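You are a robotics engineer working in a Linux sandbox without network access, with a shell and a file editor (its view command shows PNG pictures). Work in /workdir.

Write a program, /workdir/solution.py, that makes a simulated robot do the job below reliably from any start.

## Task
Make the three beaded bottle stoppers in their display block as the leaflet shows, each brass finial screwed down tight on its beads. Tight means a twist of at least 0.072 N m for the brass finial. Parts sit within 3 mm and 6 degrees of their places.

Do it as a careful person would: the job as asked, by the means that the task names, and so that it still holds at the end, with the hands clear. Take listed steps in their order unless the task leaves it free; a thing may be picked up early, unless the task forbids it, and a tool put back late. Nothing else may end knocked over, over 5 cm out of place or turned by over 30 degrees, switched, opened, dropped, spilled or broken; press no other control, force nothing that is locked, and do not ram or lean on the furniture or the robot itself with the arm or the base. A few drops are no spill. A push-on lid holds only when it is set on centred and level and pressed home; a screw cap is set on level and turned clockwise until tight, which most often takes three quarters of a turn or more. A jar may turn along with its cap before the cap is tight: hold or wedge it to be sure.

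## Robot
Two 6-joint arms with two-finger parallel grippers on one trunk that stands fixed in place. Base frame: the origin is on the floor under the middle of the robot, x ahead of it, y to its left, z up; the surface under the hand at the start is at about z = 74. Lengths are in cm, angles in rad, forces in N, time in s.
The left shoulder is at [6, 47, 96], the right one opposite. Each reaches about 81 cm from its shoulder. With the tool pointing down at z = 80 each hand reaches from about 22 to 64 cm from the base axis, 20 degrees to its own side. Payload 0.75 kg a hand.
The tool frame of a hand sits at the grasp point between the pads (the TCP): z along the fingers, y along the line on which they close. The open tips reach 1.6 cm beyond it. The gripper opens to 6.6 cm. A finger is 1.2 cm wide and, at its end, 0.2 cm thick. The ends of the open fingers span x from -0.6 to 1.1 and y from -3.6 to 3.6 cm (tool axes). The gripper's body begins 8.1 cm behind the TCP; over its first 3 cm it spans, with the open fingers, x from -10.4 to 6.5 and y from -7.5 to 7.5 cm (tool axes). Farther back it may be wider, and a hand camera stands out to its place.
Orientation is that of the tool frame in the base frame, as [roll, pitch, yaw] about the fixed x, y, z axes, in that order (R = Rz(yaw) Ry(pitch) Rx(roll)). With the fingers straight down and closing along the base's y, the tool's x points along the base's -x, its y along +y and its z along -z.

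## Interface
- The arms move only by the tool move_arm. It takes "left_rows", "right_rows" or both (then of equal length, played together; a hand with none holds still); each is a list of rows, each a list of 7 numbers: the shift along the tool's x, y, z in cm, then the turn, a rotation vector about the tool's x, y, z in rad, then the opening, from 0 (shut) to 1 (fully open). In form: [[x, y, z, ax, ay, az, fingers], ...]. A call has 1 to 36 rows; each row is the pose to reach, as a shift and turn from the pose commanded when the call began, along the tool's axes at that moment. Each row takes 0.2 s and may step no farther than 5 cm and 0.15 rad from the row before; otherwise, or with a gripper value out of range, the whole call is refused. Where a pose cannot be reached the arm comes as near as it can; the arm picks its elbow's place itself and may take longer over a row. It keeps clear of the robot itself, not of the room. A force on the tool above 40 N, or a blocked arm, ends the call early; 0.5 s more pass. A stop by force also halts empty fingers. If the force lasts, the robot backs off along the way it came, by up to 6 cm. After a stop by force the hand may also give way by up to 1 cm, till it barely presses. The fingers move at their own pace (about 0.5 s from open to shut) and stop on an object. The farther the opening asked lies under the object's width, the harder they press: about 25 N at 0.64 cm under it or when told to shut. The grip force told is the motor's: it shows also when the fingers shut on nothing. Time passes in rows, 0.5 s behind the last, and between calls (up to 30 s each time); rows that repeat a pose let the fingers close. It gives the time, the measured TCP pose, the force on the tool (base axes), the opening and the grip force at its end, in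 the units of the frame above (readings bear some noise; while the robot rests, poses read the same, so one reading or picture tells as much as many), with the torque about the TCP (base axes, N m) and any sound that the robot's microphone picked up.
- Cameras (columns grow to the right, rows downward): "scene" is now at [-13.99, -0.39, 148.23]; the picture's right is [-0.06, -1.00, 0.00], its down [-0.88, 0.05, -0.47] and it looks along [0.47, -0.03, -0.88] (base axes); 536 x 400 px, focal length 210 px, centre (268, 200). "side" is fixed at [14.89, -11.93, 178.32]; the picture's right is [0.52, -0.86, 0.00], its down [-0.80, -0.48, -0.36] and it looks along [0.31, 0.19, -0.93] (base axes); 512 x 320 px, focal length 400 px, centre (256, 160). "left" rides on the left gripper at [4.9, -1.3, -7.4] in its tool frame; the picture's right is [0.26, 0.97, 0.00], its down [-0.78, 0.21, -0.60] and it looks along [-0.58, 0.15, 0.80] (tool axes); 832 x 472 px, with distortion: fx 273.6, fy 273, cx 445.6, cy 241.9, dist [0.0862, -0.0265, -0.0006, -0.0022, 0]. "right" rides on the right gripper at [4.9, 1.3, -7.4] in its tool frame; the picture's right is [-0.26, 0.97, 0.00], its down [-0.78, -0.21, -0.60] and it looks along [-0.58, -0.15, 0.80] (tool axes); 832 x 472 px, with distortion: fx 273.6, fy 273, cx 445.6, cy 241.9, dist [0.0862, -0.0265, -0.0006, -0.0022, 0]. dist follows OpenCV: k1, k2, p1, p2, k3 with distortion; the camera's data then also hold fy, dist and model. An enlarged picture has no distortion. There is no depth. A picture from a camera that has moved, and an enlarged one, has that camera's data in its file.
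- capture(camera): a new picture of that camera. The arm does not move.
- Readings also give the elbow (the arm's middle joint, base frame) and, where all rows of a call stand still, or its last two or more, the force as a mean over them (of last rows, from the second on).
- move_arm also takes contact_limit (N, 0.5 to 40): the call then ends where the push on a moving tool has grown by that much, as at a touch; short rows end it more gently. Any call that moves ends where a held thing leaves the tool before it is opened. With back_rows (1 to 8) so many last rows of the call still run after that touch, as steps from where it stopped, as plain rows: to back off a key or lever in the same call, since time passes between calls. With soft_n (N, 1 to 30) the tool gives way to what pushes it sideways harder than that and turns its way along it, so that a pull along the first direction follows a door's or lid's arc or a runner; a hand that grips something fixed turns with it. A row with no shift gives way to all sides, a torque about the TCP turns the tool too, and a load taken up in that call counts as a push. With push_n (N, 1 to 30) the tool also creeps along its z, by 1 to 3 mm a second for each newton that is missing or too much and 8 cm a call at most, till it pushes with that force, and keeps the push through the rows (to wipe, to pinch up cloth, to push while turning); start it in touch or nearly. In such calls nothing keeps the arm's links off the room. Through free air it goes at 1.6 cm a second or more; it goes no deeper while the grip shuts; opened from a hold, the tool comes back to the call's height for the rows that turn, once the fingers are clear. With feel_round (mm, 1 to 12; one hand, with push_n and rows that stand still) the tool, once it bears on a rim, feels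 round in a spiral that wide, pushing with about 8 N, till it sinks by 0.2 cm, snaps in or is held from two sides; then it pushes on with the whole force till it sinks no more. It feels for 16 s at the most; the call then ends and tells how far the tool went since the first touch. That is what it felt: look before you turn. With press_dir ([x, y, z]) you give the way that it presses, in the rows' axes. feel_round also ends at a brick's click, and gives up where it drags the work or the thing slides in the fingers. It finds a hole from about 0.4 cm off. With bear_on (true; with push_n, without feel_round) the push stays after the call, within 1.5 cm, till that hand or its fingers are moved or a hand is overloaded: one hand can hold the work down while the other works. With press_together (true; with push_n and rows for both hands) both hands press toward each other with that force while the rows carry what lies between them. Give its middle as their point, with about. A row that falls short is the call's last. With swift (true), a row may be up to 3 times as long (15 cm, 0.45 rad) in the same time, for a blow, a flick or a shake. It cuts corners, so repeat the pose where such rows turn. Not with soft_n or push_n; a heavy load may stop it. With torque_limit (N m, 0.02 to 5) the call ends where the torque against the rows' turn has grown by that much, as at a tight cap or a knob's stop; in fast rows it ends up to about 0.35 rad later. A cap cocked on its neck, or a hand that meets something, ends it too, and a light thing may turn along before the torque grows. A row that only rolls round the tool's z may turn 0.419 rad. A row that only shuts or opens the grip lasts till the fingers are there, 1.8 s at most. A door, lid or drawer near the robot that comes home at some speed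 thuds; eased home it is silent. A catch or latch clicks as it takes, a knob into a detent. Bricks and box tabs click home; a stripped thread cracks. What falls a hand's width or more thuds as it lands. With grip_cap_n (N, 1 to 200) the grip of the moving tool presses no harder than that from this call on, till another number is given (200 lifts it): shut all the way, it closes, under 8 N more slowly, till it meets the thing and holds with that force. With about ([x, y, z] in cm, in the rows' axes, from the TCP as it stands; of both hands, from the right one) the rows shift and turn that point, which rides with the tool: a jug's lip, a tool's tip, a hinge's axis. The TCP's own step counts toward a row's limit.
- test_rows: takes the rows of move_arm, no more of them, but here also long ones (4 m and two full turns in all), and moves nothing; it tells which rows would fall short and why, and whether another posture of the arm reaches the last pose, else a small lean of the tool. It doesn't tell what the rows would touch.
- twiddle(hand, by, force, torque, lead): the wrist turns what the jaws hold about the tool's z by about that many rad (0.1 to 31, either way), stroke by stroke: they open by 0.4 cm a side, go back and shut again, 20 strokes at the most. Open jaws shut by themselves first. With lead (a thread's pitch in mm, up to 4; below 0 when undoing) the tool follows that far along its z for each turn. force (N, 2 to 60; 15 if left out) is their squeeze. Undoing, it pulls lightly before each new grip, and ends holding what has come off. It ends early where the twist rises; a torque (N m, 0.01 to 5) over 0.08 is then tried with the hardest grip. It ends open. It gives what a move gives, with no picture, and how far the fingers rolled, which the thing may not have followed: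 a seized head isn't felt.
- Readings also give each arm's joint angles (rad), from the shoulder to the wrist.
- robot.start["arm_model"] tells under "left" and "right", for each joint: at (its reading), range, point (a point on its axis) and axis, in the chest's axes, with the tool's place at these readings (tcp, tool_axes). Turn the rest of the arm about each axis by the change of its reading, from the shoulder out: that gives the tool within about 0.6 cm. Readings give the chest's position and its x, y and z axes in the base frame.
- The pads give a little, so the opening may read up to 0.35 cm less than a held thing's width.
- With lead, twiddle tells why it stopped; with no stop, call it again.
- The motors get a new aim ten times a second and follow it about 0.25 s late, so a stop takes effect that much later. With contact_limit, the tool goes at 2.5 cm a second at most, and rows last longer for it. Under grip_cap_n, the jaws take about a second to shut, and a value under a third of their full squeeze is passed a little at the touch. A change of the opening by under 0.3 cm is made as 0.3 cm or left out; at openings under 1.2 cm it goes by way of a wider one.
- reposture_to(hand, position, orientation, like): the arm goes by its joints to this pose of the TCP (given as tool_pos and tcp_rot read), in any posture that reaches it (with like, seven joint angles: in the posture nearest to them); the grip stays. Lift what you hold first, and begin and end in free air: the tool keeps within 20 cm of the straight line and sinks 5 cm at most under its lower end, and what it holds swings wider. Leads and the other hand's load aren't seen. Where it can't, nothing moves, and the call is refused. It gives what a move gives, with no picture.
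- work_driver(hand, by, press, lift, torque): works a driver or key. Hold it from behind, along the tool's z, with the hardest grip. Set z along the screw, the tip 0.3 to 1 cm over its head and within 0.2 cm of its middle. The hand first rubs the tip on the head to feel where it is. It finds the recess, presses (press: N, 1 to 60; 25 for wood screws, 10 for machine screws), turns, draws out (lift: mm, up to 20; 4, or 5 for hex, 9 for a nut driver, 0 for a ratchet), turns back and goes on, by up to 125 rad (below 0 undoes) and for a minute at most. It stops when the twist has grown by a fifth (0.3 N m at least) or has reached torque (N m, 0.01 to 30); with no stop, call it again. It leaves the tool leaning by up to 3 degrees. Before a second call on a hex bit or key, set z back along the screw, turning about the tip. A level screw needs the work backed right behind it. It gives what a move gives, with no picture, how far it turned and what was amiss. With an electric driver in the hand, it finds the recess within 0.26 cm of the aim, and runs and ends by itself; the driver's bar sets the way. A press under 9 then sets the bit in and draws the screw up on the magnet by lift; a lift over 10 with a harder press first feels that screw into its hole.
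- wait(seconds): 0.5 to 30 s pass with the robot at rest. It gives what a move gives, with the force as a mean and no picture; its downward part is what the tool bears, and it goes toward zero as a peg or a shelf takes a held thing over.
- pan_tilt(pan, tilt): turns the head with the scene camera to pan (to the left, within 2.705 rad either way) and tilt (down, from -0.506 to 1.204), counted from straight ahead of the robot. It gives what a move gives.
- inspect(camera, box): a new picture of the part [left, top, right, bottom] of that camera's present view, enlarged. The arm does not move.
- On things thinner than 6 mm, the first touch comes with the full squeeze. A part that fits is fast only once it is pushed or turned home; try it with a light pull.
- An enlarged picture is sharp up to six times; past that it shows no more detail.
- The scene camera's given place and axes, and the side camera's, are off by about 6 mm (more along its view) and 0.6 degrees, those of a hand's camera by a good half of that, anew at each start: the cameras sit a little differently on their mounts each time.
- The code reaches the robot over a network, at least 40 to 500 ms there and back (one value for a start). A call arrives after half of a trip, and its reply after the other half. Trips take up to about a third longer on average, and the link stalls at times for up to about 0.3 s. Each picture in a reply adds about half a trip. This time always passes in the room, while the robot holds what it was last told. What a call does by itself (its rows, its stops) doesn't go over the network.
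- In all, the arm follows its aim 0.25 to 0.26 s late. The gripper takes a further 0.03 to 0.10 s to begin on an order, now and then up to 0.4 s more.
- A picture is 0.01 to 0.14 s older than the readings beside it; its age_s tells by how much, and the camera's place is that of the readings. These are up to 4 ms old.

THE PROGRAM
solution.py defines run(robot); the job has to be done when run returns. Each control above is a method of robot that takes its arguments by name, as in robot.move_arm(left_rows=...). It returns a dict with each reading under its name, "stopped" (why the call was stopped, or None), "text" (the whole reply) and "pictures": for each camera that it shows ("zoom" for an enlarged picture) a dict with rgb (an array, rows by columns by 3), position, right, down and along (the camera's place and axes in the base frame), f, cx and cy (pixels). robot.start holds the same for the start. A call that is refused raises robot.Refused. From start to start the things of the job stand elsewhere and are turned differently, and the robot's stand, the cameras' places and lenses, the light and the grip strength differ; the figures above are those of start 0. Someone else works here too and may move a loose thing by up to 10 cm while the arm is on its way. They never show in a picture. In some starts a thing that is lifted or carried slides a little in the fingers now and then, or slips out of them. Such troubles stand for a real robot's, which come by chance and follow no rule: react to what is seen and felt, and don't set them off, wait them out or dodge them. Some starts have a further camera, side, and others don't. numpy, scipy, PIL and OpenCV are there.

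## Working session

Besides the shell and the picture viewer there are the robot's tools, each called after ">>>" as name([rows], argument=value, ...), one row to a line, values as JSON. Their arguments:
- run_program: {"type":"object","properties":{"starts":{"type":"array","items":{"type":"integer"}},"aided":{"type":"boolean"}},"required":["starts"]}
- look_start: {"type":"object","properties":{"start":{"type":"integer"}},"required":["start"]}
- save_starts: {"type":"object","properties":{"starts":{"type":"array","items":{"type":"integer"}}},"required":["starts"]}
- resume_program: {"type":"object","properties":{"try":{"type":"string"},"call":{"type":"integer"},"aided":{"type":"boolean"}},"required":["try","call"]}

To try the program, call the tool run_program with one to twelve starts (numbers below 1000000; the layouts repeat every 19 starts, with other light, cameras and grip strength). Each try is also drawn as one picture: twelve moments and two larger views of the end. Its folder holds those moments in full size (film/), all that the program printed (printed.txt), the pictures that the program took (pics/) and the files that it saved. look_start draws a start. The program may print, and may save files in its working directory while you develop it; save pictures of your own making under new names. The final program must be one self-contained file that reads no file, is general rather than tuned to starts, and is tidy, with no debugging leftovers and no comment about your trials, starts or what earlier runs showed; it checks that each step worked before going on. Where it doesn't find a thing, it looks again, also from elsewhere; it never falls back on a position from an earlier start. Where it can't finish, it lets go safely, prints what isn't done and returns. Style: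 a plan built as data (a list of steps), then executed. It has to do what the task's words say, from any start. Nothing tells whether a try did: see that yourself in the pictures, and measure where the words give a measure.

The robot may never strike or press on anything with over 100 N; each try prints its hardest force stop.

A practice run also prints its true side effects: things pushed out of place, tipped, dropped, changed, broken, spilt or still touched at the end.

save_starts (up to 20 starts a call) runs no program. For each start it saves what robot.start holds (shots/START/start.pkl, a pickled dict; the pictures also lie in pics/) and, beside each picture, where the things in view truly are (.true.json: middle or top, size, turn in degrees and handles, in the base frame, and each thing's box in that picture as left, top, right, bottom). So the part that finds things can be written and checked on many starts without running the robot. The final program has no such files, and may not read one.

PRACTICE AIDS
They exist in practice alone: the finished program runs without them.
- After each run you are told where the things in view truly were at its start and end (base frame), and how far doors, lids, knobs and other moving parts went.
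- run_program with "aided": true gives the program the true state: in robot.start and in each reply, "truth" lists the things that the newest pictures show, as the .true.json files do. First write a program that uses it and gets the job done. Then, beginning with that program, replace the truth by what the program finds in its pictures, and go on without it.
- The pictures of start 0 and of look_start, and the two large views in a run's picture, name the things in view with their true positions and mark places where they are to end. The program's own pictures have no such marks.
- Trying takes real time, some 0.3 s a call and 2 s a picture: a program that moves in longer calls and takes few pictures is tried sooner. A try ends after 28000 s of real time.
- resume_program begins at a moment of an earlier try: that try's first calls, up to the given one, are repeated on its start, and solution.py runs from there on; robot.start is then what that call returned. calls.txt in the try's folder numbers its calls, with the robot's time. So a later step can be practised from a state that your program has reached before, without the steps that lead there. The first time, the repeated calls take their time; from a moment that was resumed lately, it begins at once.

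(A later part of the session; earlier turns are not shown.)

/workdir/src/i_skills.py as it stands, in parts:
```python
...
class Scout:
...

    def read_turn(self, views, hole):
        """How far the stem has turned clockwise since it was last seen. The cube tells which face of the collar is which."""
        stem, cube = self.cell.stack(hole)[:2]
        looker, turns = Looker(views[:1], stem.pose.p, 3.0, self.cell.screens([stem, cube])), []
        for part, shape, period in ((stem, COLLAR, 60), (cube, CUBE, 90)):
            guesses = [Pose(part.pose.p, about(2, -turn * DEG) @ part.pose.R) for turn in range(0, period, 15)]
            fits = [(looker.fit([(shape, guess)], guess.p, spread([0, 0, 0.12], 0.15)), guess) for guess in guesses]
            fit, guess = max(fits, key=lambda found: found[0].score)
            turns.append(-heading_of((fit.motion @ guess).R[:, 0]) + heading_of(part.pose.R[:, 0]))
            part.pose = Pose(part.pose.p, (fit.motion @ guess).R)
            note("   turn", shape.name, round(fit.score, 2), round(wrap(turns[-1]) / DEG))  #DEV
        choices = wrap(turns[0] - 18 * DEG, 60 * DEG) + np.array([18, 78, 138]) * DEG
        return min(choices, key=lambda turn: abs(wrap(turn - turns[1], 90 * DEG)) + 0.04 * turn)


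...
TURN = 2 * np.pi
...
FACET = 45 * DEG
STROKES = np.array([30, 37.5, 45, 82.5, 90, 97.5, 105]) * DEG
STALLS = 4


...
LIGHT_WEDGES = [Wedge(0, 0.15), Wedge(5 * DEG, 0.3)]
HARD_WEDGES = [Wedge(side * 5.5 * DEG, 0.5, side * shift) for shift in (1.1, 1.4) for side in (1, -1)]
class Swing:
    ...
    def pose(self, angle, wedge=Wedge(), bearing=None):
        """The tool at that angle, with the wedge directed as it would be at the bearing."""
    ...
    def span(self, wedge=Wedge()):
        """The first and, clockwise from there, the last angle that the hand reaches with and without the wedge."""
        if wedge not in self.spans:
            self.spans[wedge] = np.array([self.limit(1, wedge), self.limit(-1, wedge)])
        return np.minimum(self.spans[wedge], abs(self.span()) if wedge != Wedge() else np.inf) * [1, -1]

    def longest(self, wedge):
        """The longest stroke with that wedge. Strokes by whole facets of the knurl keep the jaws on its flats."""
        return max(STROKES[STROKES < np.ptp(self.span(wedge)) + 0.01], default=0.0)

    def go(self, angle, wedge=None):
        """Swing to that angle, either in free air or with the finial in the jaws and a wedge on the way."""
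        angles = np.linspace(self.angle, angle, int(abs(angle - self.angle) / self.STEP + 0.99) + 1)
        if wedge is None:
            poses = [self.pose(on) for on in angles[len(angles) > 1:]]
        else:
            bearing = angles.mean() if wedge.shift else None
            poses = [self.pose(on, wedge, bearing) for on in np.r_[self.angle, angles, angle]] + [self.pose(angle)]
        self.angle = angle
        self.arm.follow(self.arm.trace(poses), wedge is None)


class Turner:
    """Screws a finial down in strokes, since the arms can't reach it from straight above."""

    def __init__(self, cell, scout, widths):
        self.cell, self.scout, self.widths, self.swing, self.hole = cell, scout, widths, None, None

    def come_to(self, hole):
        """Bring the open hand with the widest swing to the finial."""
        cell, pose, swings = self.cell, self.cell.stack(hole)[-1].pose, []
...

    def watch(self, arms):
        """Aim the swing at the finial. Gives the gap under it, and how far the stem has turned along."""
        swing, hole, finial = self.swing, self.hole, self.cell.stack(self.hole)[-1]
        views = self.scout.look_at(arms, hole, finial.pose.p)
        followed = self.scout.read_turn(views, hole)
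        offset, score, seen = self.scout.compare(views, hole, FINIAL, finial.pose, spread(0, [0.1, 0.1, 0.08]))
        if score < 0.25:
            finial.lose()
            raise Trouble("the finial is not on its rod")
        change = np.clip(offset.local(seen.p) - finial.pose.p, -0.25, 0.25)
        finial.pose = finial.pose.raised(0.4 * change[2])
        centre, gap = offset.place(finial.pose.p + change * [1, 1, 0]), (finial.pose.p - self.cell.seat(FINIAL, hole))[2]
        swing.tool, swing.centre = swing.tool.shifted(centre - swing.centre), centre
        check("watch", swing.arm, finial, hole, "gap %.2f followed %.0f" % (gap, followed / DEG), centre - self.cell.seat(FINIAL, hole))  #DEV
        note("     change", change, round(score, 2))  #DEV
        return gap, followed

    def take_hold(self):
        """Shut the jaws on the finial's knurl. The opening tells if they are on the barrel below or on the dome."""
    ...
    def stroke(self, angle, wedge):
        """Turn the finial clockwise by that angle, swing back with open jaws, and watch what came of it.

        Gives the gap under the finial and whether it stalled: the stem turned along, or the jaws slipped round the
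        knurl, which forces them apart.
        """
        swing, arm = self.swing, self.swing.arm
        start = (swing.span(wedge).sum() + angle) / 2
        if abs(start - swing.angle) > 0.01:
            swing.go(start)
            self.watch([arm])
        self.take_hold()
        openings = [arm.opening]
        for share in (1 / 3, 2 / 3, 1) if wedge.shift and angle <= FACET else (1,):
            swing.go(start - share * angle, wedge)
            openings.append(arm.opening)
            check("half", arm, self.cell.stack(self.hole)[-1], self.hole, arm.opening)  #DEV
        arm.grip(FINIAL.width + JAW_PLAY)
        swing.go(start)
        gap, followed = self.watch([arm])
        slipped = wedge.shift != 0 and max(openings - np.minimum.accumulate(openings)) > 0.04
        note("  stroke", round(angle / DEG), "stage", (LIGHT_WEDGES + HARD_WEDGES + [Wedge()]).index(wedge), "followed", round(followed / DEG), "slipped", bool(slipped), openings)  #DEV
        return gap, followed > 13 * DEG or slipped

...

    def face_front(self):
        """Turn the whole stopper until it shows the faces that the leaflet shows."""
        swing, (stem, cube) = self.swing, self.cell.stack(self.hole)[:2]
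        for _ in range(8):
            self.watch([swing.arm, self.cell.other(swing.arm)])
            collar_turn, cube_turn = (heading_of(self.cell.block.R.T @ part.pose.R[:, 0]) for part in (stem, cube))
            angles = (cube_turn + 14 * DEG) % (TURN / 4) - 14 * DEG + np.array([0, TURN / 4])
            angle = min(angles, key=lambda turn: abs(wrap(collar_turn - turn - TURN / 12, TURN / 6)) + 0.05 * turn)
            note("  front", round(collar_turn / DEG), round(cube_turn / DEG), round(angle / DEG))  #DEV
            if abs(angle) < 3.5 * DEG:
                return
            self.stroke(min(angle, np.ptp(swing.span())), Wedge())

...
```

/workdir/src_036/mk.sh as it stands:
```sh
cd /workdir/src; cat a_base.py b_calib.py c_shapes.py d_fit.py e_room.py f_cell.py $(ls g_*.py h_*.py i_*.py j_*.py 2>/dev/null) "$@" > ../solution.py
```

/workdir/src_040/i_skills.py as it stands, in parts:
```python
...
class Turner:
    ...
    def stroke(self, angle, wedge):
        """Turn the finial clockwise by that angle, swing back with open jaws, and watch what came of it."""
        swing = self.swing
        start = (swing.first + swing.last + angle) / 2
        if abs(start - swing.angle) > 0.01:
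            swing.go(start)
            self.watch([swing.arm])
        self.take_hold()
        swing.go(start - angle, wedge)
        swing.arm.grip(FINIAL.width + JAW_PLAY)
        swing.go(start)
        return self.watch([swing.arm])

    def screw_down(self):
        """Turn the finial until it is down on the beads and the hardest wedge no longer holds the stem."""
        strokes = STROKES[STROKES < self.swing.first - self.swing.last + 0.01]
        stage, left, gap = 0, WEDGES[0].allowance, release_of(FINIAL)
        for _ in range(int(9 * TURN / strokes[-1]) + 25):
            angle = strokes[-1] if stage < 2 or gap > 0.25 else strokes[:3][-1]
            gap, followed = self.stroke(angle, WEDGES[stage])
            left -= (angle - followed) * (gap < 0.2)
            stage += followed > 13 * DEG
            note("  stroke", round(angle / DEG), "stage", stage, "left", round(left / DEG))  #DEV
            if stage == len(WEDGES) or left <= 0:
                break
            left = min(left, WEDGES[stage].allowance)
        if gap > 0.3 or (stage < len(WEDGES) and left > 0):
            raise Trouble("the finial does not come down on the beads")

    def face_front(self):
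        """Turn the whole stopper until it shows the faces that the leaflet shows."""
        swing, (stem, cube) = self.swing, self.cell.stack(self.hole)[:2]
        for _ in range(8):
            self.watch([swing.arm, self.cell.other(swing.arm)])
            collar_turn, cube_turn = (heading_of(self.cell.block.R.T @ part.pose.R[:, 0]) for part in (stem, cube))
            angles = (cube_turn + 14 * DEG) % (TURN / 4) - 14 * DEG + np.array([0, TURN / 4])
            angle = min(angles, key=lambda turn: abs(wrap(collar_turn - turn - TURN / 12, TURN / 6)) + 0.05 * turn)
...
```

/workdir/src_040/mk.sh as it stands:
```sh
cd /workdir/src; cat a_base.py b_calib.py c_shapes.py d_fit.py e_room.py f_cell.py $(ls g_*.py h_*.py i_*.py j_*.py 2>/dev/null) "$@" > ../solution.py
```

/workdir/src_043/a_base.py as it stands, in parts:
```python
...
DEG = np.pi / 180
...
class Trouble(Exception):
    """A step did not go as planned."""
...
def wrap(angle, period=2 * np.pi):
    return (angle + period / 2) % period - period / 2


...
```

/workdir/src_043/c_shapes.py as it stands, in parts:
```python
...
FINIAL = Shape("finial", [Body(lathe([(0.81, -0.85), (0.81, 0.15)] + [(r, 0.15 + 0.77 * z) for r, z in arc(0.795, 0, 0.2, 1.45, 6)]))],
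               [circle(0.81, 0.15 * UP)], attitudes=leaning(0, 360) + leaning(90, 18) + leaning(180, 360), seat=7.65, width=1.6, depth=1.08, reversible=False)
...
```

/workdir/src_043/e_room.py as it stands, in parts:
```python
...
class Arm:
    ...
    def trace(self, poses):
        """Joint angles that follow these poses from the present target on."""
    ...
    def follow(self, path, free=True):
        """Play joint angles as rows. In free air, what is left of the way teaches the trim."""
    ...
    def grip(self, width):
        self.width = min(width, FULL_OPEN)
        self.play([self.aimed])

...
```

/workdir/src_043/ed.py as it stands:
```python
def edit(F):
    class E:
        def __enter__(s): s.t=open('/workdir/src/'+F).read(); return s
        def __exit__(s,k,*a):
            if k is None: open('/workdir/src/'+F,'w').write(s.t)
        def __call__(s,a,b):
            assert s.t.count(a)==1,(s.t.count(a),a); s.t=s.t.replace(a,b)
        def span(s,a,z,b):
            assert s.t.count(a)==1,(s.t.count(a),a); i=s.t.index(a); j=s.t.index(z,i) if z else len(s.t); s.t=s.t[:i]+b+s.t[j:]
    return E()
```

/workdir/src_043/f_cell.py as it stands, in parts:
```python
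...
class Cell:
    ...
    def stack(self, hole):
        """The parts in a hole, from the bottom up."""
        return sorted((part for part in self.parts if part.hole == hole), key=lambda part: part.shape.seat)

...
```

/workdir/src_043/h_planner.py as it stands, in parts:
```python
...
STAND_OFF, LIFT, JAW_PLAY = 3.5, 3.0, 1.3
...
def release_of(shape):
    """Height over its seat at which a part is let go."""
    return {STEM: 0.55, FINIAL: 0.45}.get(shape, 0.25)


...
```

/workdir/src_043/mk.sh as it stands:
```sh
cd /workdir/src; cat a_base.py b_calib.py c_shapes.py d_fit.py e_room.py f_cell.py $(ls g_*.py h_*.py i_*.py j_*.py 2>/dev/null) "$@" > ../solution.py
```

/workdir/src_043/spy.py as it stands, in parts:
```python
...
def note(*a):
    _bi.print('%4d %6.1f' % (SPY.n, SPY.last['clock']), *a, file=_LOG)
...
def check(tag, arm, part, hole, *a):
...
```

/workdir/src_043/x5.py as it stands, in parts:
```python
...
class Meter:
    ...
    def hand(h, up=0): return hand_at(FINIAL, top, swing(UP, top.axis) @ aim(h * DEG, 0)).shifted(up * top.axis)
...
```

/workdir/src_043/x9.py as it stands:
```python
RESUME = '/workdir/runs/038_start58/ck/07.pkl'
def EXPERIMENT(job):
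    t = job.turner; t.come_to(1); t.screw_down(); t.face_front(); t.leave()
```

```bash
cd /workdir; grep -E "^ (377|379|386|463|465|471|473) " runs/044_start58/log.txt | cut -c1-200; python3 src/sh.py 044_start58 377 379 386 473 2>&1 | tail -1; cat src/sh.py
```

```text
 377  745.7    turn collar 0.7 30
 377  745.7    turn cube 0.79 0
 377  745.7    base [(0.65, array([0.18, 0.02, 0.02]))]
 377  745.7    part 0.69 [ 0.    0.    0.   -0.16 -0.07  0.05]
 377  745.7    watch gap 0.16 followed 90 [ 0.02 -0.05  0.18]  | true [52.1, 11.0, 87.0] yaw 35.0 tilt 0 stem [52.1, 11.0, 81.5] yaw -13.0 tilt 0
 377  745.7      change [-0.16 -0.07  0.05] 0.69
 377  745.7   stroke 105 stage 1 followed 90 slipped False [1.43, 1.49]
 379  748.6    turn collar 0.71 60
 379  748.6    turn cube 0.6 71
 379  748.6    base [(0.52, array([ 0.16, -0.02, -0.05]))]
 379  748.6    part 0.75 [ 0.    0.    0.   -0.04 -0.02  0.04]
 379  748.6    watch gap 0.17 followed 60 [ 0.12 -0.04  0.12]  | true [52.1, 11.0, 87.0] yaw 35.0 tilt 0 stem [52.1, 11.0, 81.5] yaw -13.0 tilt 0
 379  748.6      change [-0.04 -0.02  0.04] 0.75
 386  761.0    turn collar 0.64 20
 386  761.0    turn cube 0.8 39
 386  761.0    base [(0.59, array([0.14, 0.04, 0.02]))]
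 386  761.0    part 0.76 [ 0.    0.    0.   -0.09 -0.02 -0.07]
 386  761.0    watch gap 0.14 followed 140 [0.06 0.02 0.16]  | true [52.1, 11.0, 87.0] yaw 14.0 tilt 0 stem [52.1, 11.0, 81.5] yaw -33.0 tilt 0
 386  761.0      change [-0.08 -0.02 -0.07] 0.76
 386  761.0   stroke 45 stage 2 followed 140 slipped False [1.49, 1.46, 1.43, 1.43]
 463  885.0    turn collar 0.65 60
 463  885.0    turn cube 0.69 0
 463  885.0    base [(0.63, array([-0.28, -0.04, -0.05])), (0.59, array([-0.33,  0.25,  0.04]))]
 463  885.0    part 0.72 [ 0.    0.    0.   -0.02 -0.01 -0.  ]
 463  885.0    watch gap 0.08 followed -0 [-0.3  -0.05  0.03]  | true [51.6, 10.9, 87.0] yaw 45.0 tilt 0 stem [51.6, 10.9, 81.5] yaw 1.0 tilt 0
 463  885.0      change [-0.02 -0.01 -0.  ] 0.72
 463  885.0   front -149 -5 -5
 465  890.7    turn collar 0.45 61
 465  890.7    turn cube 0.76 -3
 465  890.7    base [(0.6, array([-0.29, -0.1 ,  0.07]))]
 465  890.7    part 0.73 [ 0.    0.    0.   -0.08  0.05  0.05]
 465  890.7    watch gap 0.10 followed 1 [-0.37 -0.05  0.17]  | true [51.6, 10.9, 87.0] yaw 45.0 tilt 0 stem [51.6, 10.9, 81.5] yaw 1.0 tilt 0
 465  890.7      change [-0.08  0.05  0.05] 0.73
 471  898.7    turn collar 0.41 57
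 471  898.7    turn cube 0.81 -4
 471  898.7    base [(0.56, array([-0.32, -0.03,  0.1 ]))]
 471  898.7    part 0.77 [ 0.    0.    0.   -0.08  0.02  0.03]
 471  898.7    watch gap 0.11 followed -3 [-0.41 -0.    0.21]  | true [51.6, 10.9, 87.0] yaw 49.0 tilt 0 stem [51.6, 10.9, 81.5] yaw 6.0 tilt 0
 471  898.7      change [-0.08  0.02  0.03] 0.77
 471  898.7   stroke -5 stage 6 followed -3 slipped False [1.49, 1.49]
 473  898.7    turn collar 0.39 1
 473  898.7    turn cube 0.8 0
 473  898.7    base [(0.34, array([ 0.01, -0.3 ,  0.24])), (0.59, array([-0.33,  0.31,  0.01]))]
 473  898.7    part 0.41 [ 0.    0.    0.    0.05  0.08 -0.02]
 473  898.7    watch gap 0.11 followed 1 [ 0.05 -0.22  0.34]  | true [51.6, 10.9, 87.0] yaw 49.0 tilt 0 stem [51.6, 10.9, 81.5] yaw 6.0 tilt 0
 473  898.7      change [ 0.05  0.08 -0.02] 0.41
 473  898.7   front 92 3 3
# python3 sh.py run n1 n2 ... -> /tmp/s.png  (sheet of shots)
import sys,glob,cv2,numpy as np
d=glob.glob('/workdir/runs/'+sys.argv[1]+'*')[0]
ims=[cv2.imread(f'{d}/shots/{int(n):04d}.jpg') for n in sys.argv[2:]]
ims=[cv2.resize(i,(624,354),interpolation=cv2.INTER_AREA) for i in ims if i is not None]
c=3 if len(ims)>4 else 2
while len(ims)%c: ims.append(ims[0]*0)
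cv2.imwrite('/tmp/s.png',np.vstack([np.hstack(ims[i:i+c]) for i in range(0,len(ims),c)]))
```

View /tmp/s.png

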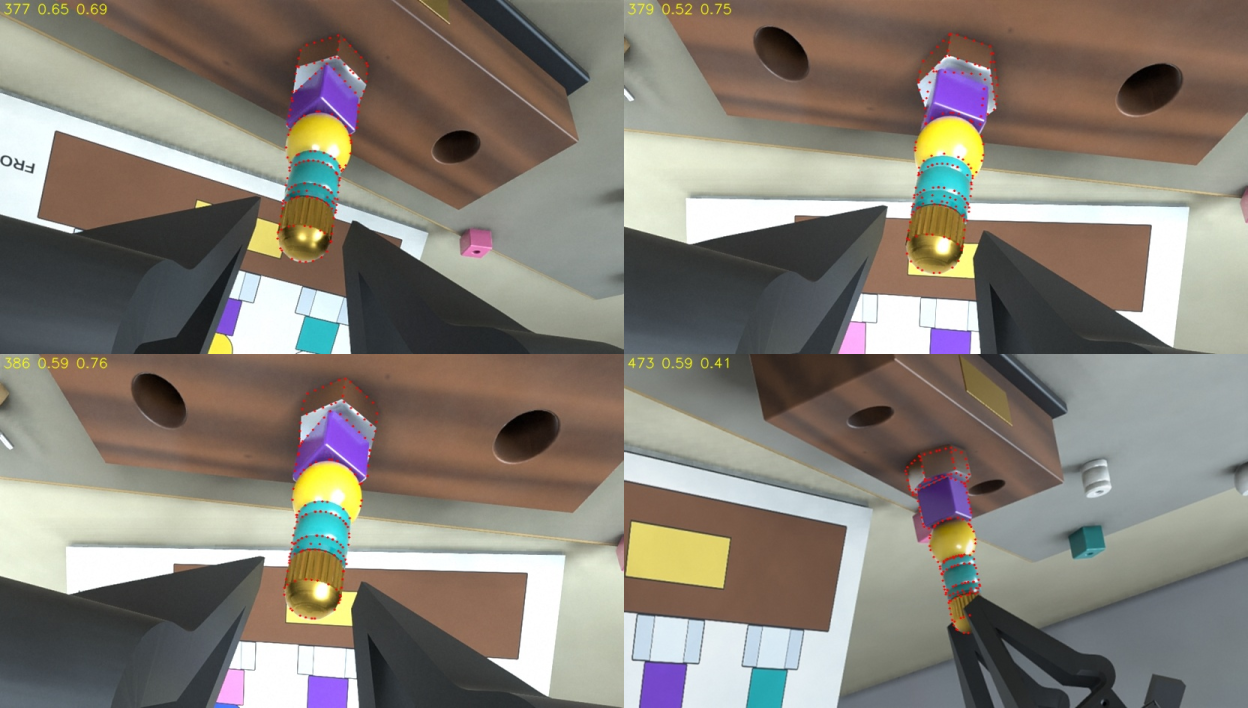

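```bash
cd /workdir/src; python3 - <<'EOF'
exec(open('/workdir/src/ed.py').read())
with edit('i_skills.py') as e:
    e('STALLS = 4\n', 'STALLS = 3\n')
    e('''    def read_turn(self, views, hole):
        """How far the stem has turned clockwise since it was last seen. The cube tells which face of the collar is which."""''',
      '''    def read_turn(self, views, hole, most):
        """How far the stem has turned clockwise since it was last seen, which is by that angle at most.

        The cube tells which face of the collar is which.
        """''')
    e('''        choices = wrap(turns[0] - 18 * DEG, 60 * DEG) + np.array([18, 78, 138]) * DEG
        return min(choices, key=lambda turn: abs(wrap(turn - turns[1], 90 * DEG)) + 0.04 * turn)
''', '''        choices = wrap(turns[0] - 21 * DEG, 60 * DEG) + np.array([21, 81, 141]) * DEG
        return min(choices, key=lambda turn: abs(wrap(turn - turns[1], 90 * DEG)) + 0.04 * turn + (turn > most + 10 * DEG))
''')
    e('''    def watch(self, arms):
        """Aim the swing at the finial. Gives the gap under it, and how far the stem has turned along."""''',
      '''    def watch(self, arms, turned=0.0):
        """Aim the swing at the finial. Gives the gap under it, and how far the stem has followed a turn of the hand."""''')
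    e('followed = self.scout.read_turn(views, hole)', 'followed = self.scout.read_turn(views, hole, turned)')
    e.span('        angles = np.linspace(self.angle, angle, int(abs(angle - self.angle)', 'class Turner', '''        angles = np.linspace(self.angle, angle, int(abs(angle - self.angle) / self.STEP + 0.99) + 1)
        if wedge is None:
            poses = [self.pose(on) for on in angles[len(angles) > 1:]]
        else:
            bearing, pause = (angles.mean(), 4) if wedge.shift else (None, 1)
            poses = [self.pose(on, wedge, bearing) for on in np.r_[pause * [self.angle], angles, pause * [angle]]]
            poses.append(self.pose(angle))
        self.angle = angle
        self.arm.follow(self.arm.trace(poses), wedge is None)


''')
    e.span('        """Turn the finial clockwise by that angle, swing back with open jaws, and watch', '    def face_front', '''        """Turn the finial clockwise by that angle, swing back with open jaws, and watch what came of it."""
        swing, arm = self.swing, self.swing.arm
        start = (swing.span(wedge).sum() + angle) / 2
        if abs(start - swing.angle) > 0.01:
            swing.go(start)
            self.watch([arm])
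        self.take_hold()
        swing.go(start - angle, wedge)
        check("half", arm, self.cell.stack(self.hole)[-1], self.hole, arm.opening)  #DEV
        arm.grip(FINIAL.width + JAW_PLAY)
        swing.go(start)
        return self.watch([arm], angle)

    def screw_down(self):
        """Turn the finial down onto the beads, and on until the hard wedges no longer hold the stem or the jaws slip."""
        swing, gap, stalls, spare = self.swing, release_of(FINIAL), 0, 4 * TURN
        light = [wedge for wedge in LIGHT_WEDGES if swing.longest(wedge)]
        hard = itertools.cycle([wedge for wedge in HARD_WEDGES if swing.longest(wedge)])
        for _ in range(int(9 * TURN / swing.longest(light[-1])) + 30):
            wedge = light[0] if light else next(hard)
            angle = min(swing.longest(wedge), FACET if wedge.shift and gap < 0.25 else np.inf)
            gap, followed = self.stroke(angle, wedge)
            spare -= (angle - followed) * (gap < 0.2)
            if followed > 13 * DEG and light:
                light.pop(0)
            elif followed > 13 * DEG:
                stalls += 1
                spare = min(spare, (STALLS - stalls) * TURN / 3)
            note("  stroke", round(angle / DEG), "stage", (LIGHT_WEDGES + HARD_WEDGES).index(wedge), "followed", round(followed / DEG), "spare", round(spare / DEG))  #DEV
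            if spare <= 0:
                break
        if spare > 0 or gap > 0.3:
            raise Trouble("the finial does not come down on the beads")

''')
EOF
sh mk.sh spy.py x9.py; cd ..; python3 -c "import solution"
```

```text
(no output)
```

>>> resume_program(try="038_start58", call=358, aided=true)

```text
start 58: the program ran to its end; ended at 824 s after 63 calls; force stops 0; side effects: none; picture: runs/045_start58/film.png
truly, at the start (base frame, cm): stopper stem middle [52.1, -8.0, 76.5], turned -90.0 degrees; teal cube bead middle [55.6, 47.0, 76.1], turned 34.0 degrees; white round bead middle [43.2, 46.3, 76.1], turned -75.0 degrees; pink barrel bead middle [35.1, 13.1, 76.1], turned -33.0 degrees; stopper stem middle [52.1, -14.2, 76.5], turned -90.0 degrees; purple cube bead middle [51.5, 27.2, 76.1], turned -86.0 degrees; yellow round bead middle [59.0, 10.7, 76.1], turned -2.0 degrees; teal barrel bead middle [48.5, 46.5, 76.1], turned -120.0 degrees; stopper stem middle [52.1, -20.4, 76.5], turned -90.0 degrees; pink cube bead middle [60.4, 30.2, 76.1], turned 26.0 degrees; blue round bead middle [28.6, 53.3, 75.1], turned 125.0 degrees; white barrel bead middle [50.4, 33.8, 76.1], turned 13.0 degrees; brass finial middle [54.1, -25.9, 76.1], turned 45.0 degrees; brass finial middle [41.4, 6.2, 76.1], turned 14.0 degrees; brass finial middle [29.6, 12.0, 76.1], turned 93.0 degrees; beige project board middle [45.5, 11.0, 75.1], turned -90.0 degrees
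truly, at the end (base frame, cm): stopper stem middle [52.1, -8.0, 76.5], turned -90.0 degrees; teal cube bead middle [55.6, 47.0, 76.1], turned 34.0 degrees; white round bead middle [43.2, 46.3, 76.1], turned -76.0 degrees; pink barrel bead middle [35.1, 13.1, 76.1], turned -33.0 degrees; stopper stem middle [52.1, -14.2, 76.5], turned -90.0 degrees; purple cube bead middle [52.1, 11.0, 81.7], turned 88.0 degrees; yellow round bead middle [52.1, 11.0, 83.5], turned 177.0 degrees; teal barrel bead middle [52.2, 11.0, 85.3], turned 147.0 degrees; stopper stem middle [52.1, 11.0, 81.5], turned -178.0 degrees; pink cube bead middle [60.4, 30.2, 76.1], turned 25.0 degrees; blue round bead middle [28.6, 53.3, 75.1], turned 125.0 degrees; white barrel bead middle [50.4, 33.8, 76.1], turned 13.0 degrees; brass finial middle [54.1, -25.9, 76.1], turned 45.0 degrees; brass finial middle [52.1, 11.0, 87.0], turned -147.0 degrees; brass finial middle [29.6, 12.0, 76.1], turned 93.0 degrees; display block middle [52.1, 10.9, 77.3], turned -90.0 degrees
```

```bash
cd /workdir; grep -v "base\|part\|change\|turn " runs/045_start58/log.txt | cut -c1-170 | head -70
```

```text
 358  710.9 swings [('l', [105, 105, 105]), ('l', [105, 105, 105]), ('l', [105, 105, 105]), ('l', [105, 45, 45]), ('l', [105, 45, 45]), ('l', [105, 45, 45]), ('l', [45, 4
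 361  712.7    watch gap 0.08 followed 0 [0.18 0.01 0.16]  | true [52.1, 11.0, 87.0] yaw -129.0 tilt 0 stem [52.1, 11.0, 81.5] yaw -176.0 tilt 0
 364  718.3    watch gap 0.11 followed 1 [-0.04 -0.02  0.18]  | true [52.1, 11.0, 87.0] yaw -129.0 tilt 0 stem [52.1, 11.0, 81.5] yaw -176.0 tilt 0
 366  721.9    hold 1.49 0.03
 367  726.5    half 1.49  | true [51.9, 10.9, 87.2] yaw 126.0 tilt 1 stem [52.0, 11.0, 81.6] yaw 78.0 tilt 1
 370  731.6    watch gap 0.15 followed 106 [-0.   -0.03  0.13]  | true [52.1, 11.0, 87.0] yaw 126.0 tilt 0 stem [52.1, 11.0, 81.5] yaw 78.0 tilt 0
 370  731.6   stroke 105 stage 0 followed 106 spare 1441
 373  736.4    hold 1.43 -0.03
 374  741.0    half 1.49  | true [52.0, 11.1, 87.1] yaw 53.0 tilt 1 stem [52.1, 11.0, 81.5] yaw 6.0 tilt 1
 377  746.0    watch gap 0.11 followed 73 [0.26 0.08 0.07]  | true [52.1, 11.0, 87.0] yaw 53.0 tilt 0 stem [52.1, 11.0, 81.5] yaw 6.0 tilt 0
 377  746.0   stroke 105 stage 1 followed 73 spare 1408
 379  749.1    watch gap 0.10 followed -0 [0.23 0.01 0.1 ]  | true [52.1, 11.0, 87.0] yaw 53.0 tilt 0 stem [52.1, 11.0, 81.5] yaw 6.0 tilt 0
 381  752.7    hold 1.43 -0.03
 382  756.9    half 1.49  | true [52.1, 11.1, 87.1] yaw 28.0 tilt 1 stem [52.1, 11.0, 81.5] yaw -19.0 tilt 1
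 385  760.2    watch gap 0.13 followed 25 [0.19 0.04 0.03]  | true [52.1, 11.0, 87.0] yaw 28.0 tilt 0 stem [52.1, 11.0, 81.5] yaw -19.0 tilt 0
 385  760.2   stroke 45 stage 2 followed 25 spare 240
 387  762.6    watch gap 0.13 followed -1 [0.12 0.   0.14]  | true [52.1, 11.0, 87.0] yaw 28.0 tilt 0 stem [52.1, 11.0, 81.5] yaw -19.0 tilt 0
 389  766.4    hold 1.49 0.03
 390  770.6    half 1.43  | true [52.2, 11.1, 87.1] yaw 1.0 tilt 1 stem [52.1, 11.0, 81.5] yaw -31.0 tilt 1
 393  773.9    watch gap 0.13 followed 12 [0.13 0.01 0.09]  | true [52.1, 11.0, 87.0] yaw 2.0 tilt 0 stem [52.1, 11.0, 81.5] yaw -31.0 tilt 0
 393  773.9   stroke 45 stage 3 followed 12 spare 207
 395  776.1    watch gap 0.13 followed -0 [0.14 0.02 0.11]  | true [52.1, 11.0, 87.0] yaw 2.0 tilt 0 stem [52.1, 11.0, 81.5] yaw -31.0 tilt 0
 396  778.6    hold 1.46 0.0
 397  782.7    half 1.43  | true [51.9, 11.2, 87.1] yaw -29.0 tilt 2 stem [52.1, 11.0, 81.5] yaw -61.0 tilt 2
 400  786.2    watch gap 0.13 followed 31 [ 0.13 -0.01  0.13]  | true [52.1, 11.0, 87.0] yaw -29.0 tilt 0 stem [52.1, 11.0, 81.5] yaw -61.0 tilt 0
 400  786.2   stroke 45 stage 4 followed 31 spare 120
 402  788.5    watch gap 0.13 followed 0 [0.08 0.02 0.16]  | true [52.1, 11.0, 87.0] yaw -29.0 tilt 0 stem [52.1, 11.0, 81.5] yaw -61.0 tilt 0
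 403  790.9    hold 1.49 0.03
 404  795.2    half 1.46  | true [52.1, 11.1, 87.1] yaw -51.0 tilt 1 stem [52.1, 11.0, 81.5] yaw -83.0 tilt 1
 407  798.7    watch gap 0.13 followed 21 [ 0.1  -0.01  0.14]  | true [52.1, 11.0, 87.0] yaw -51.0 tilt 0 stem [52.1, 11.0, 81.5] yaw -83.0 tilt 0
 407  798.7   stroke 45 stage 5 followed 21 spare 0
 409  798.7    watch gap 0.10 followed -0 [ 0.21 -0.04  0.09]  | true [52.1, 11.0, 87.0] yaw -51.0 tilt 0 stem [52.1, 11.0, 81.5] yaw -83.0 tilt 0
 409  798.7   front -113 5 95
 411  803.7    watch gap 0.09 followed -0 [0.19 0.01 0.04]  | true [52.1, 11.0, 87.0] yaw -51.0 tilt 0 stem [52.1, 11.0, 81.5] yaw -83.0 tilt 0
 413  807.4    hold 1.46 0.0
 414  811.8    half 1.46  | true [52.0, 11.0, 87.2] yaw -147.0 tilt 0 stem [52.1, 11.0, 81.6] yaw -178.0 tilt 0
 417  816.4    watch gap 0.09 followed 97 [0.23 0.04 0.07]  | true [52.1, 11.0, 87.0] yaw -147.0 tilt 0 stem [52.1, 11.0, 81.5] yaw -178.0 tilt 0
 419  816.4    watch gap 0.08 followed -0 [0.16 0.01 0.14]  | true [52.1, 11.0, 87.0] yaw -147.0 tilt 0 stem [52.1, 11.0, 81.5] yaw -178.0 tilt 0
 419  816.4   front -89 -3 -3
```

```bash
cd /workdir/src; sh mk.sh spy.py; cd ..; python3 -c "import solution"; tail -3 solution.py
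```

```text
        note(_tb.format_exc()); print(_tb.format_exc()[-600:])
    finally:
        SPY.save()
```

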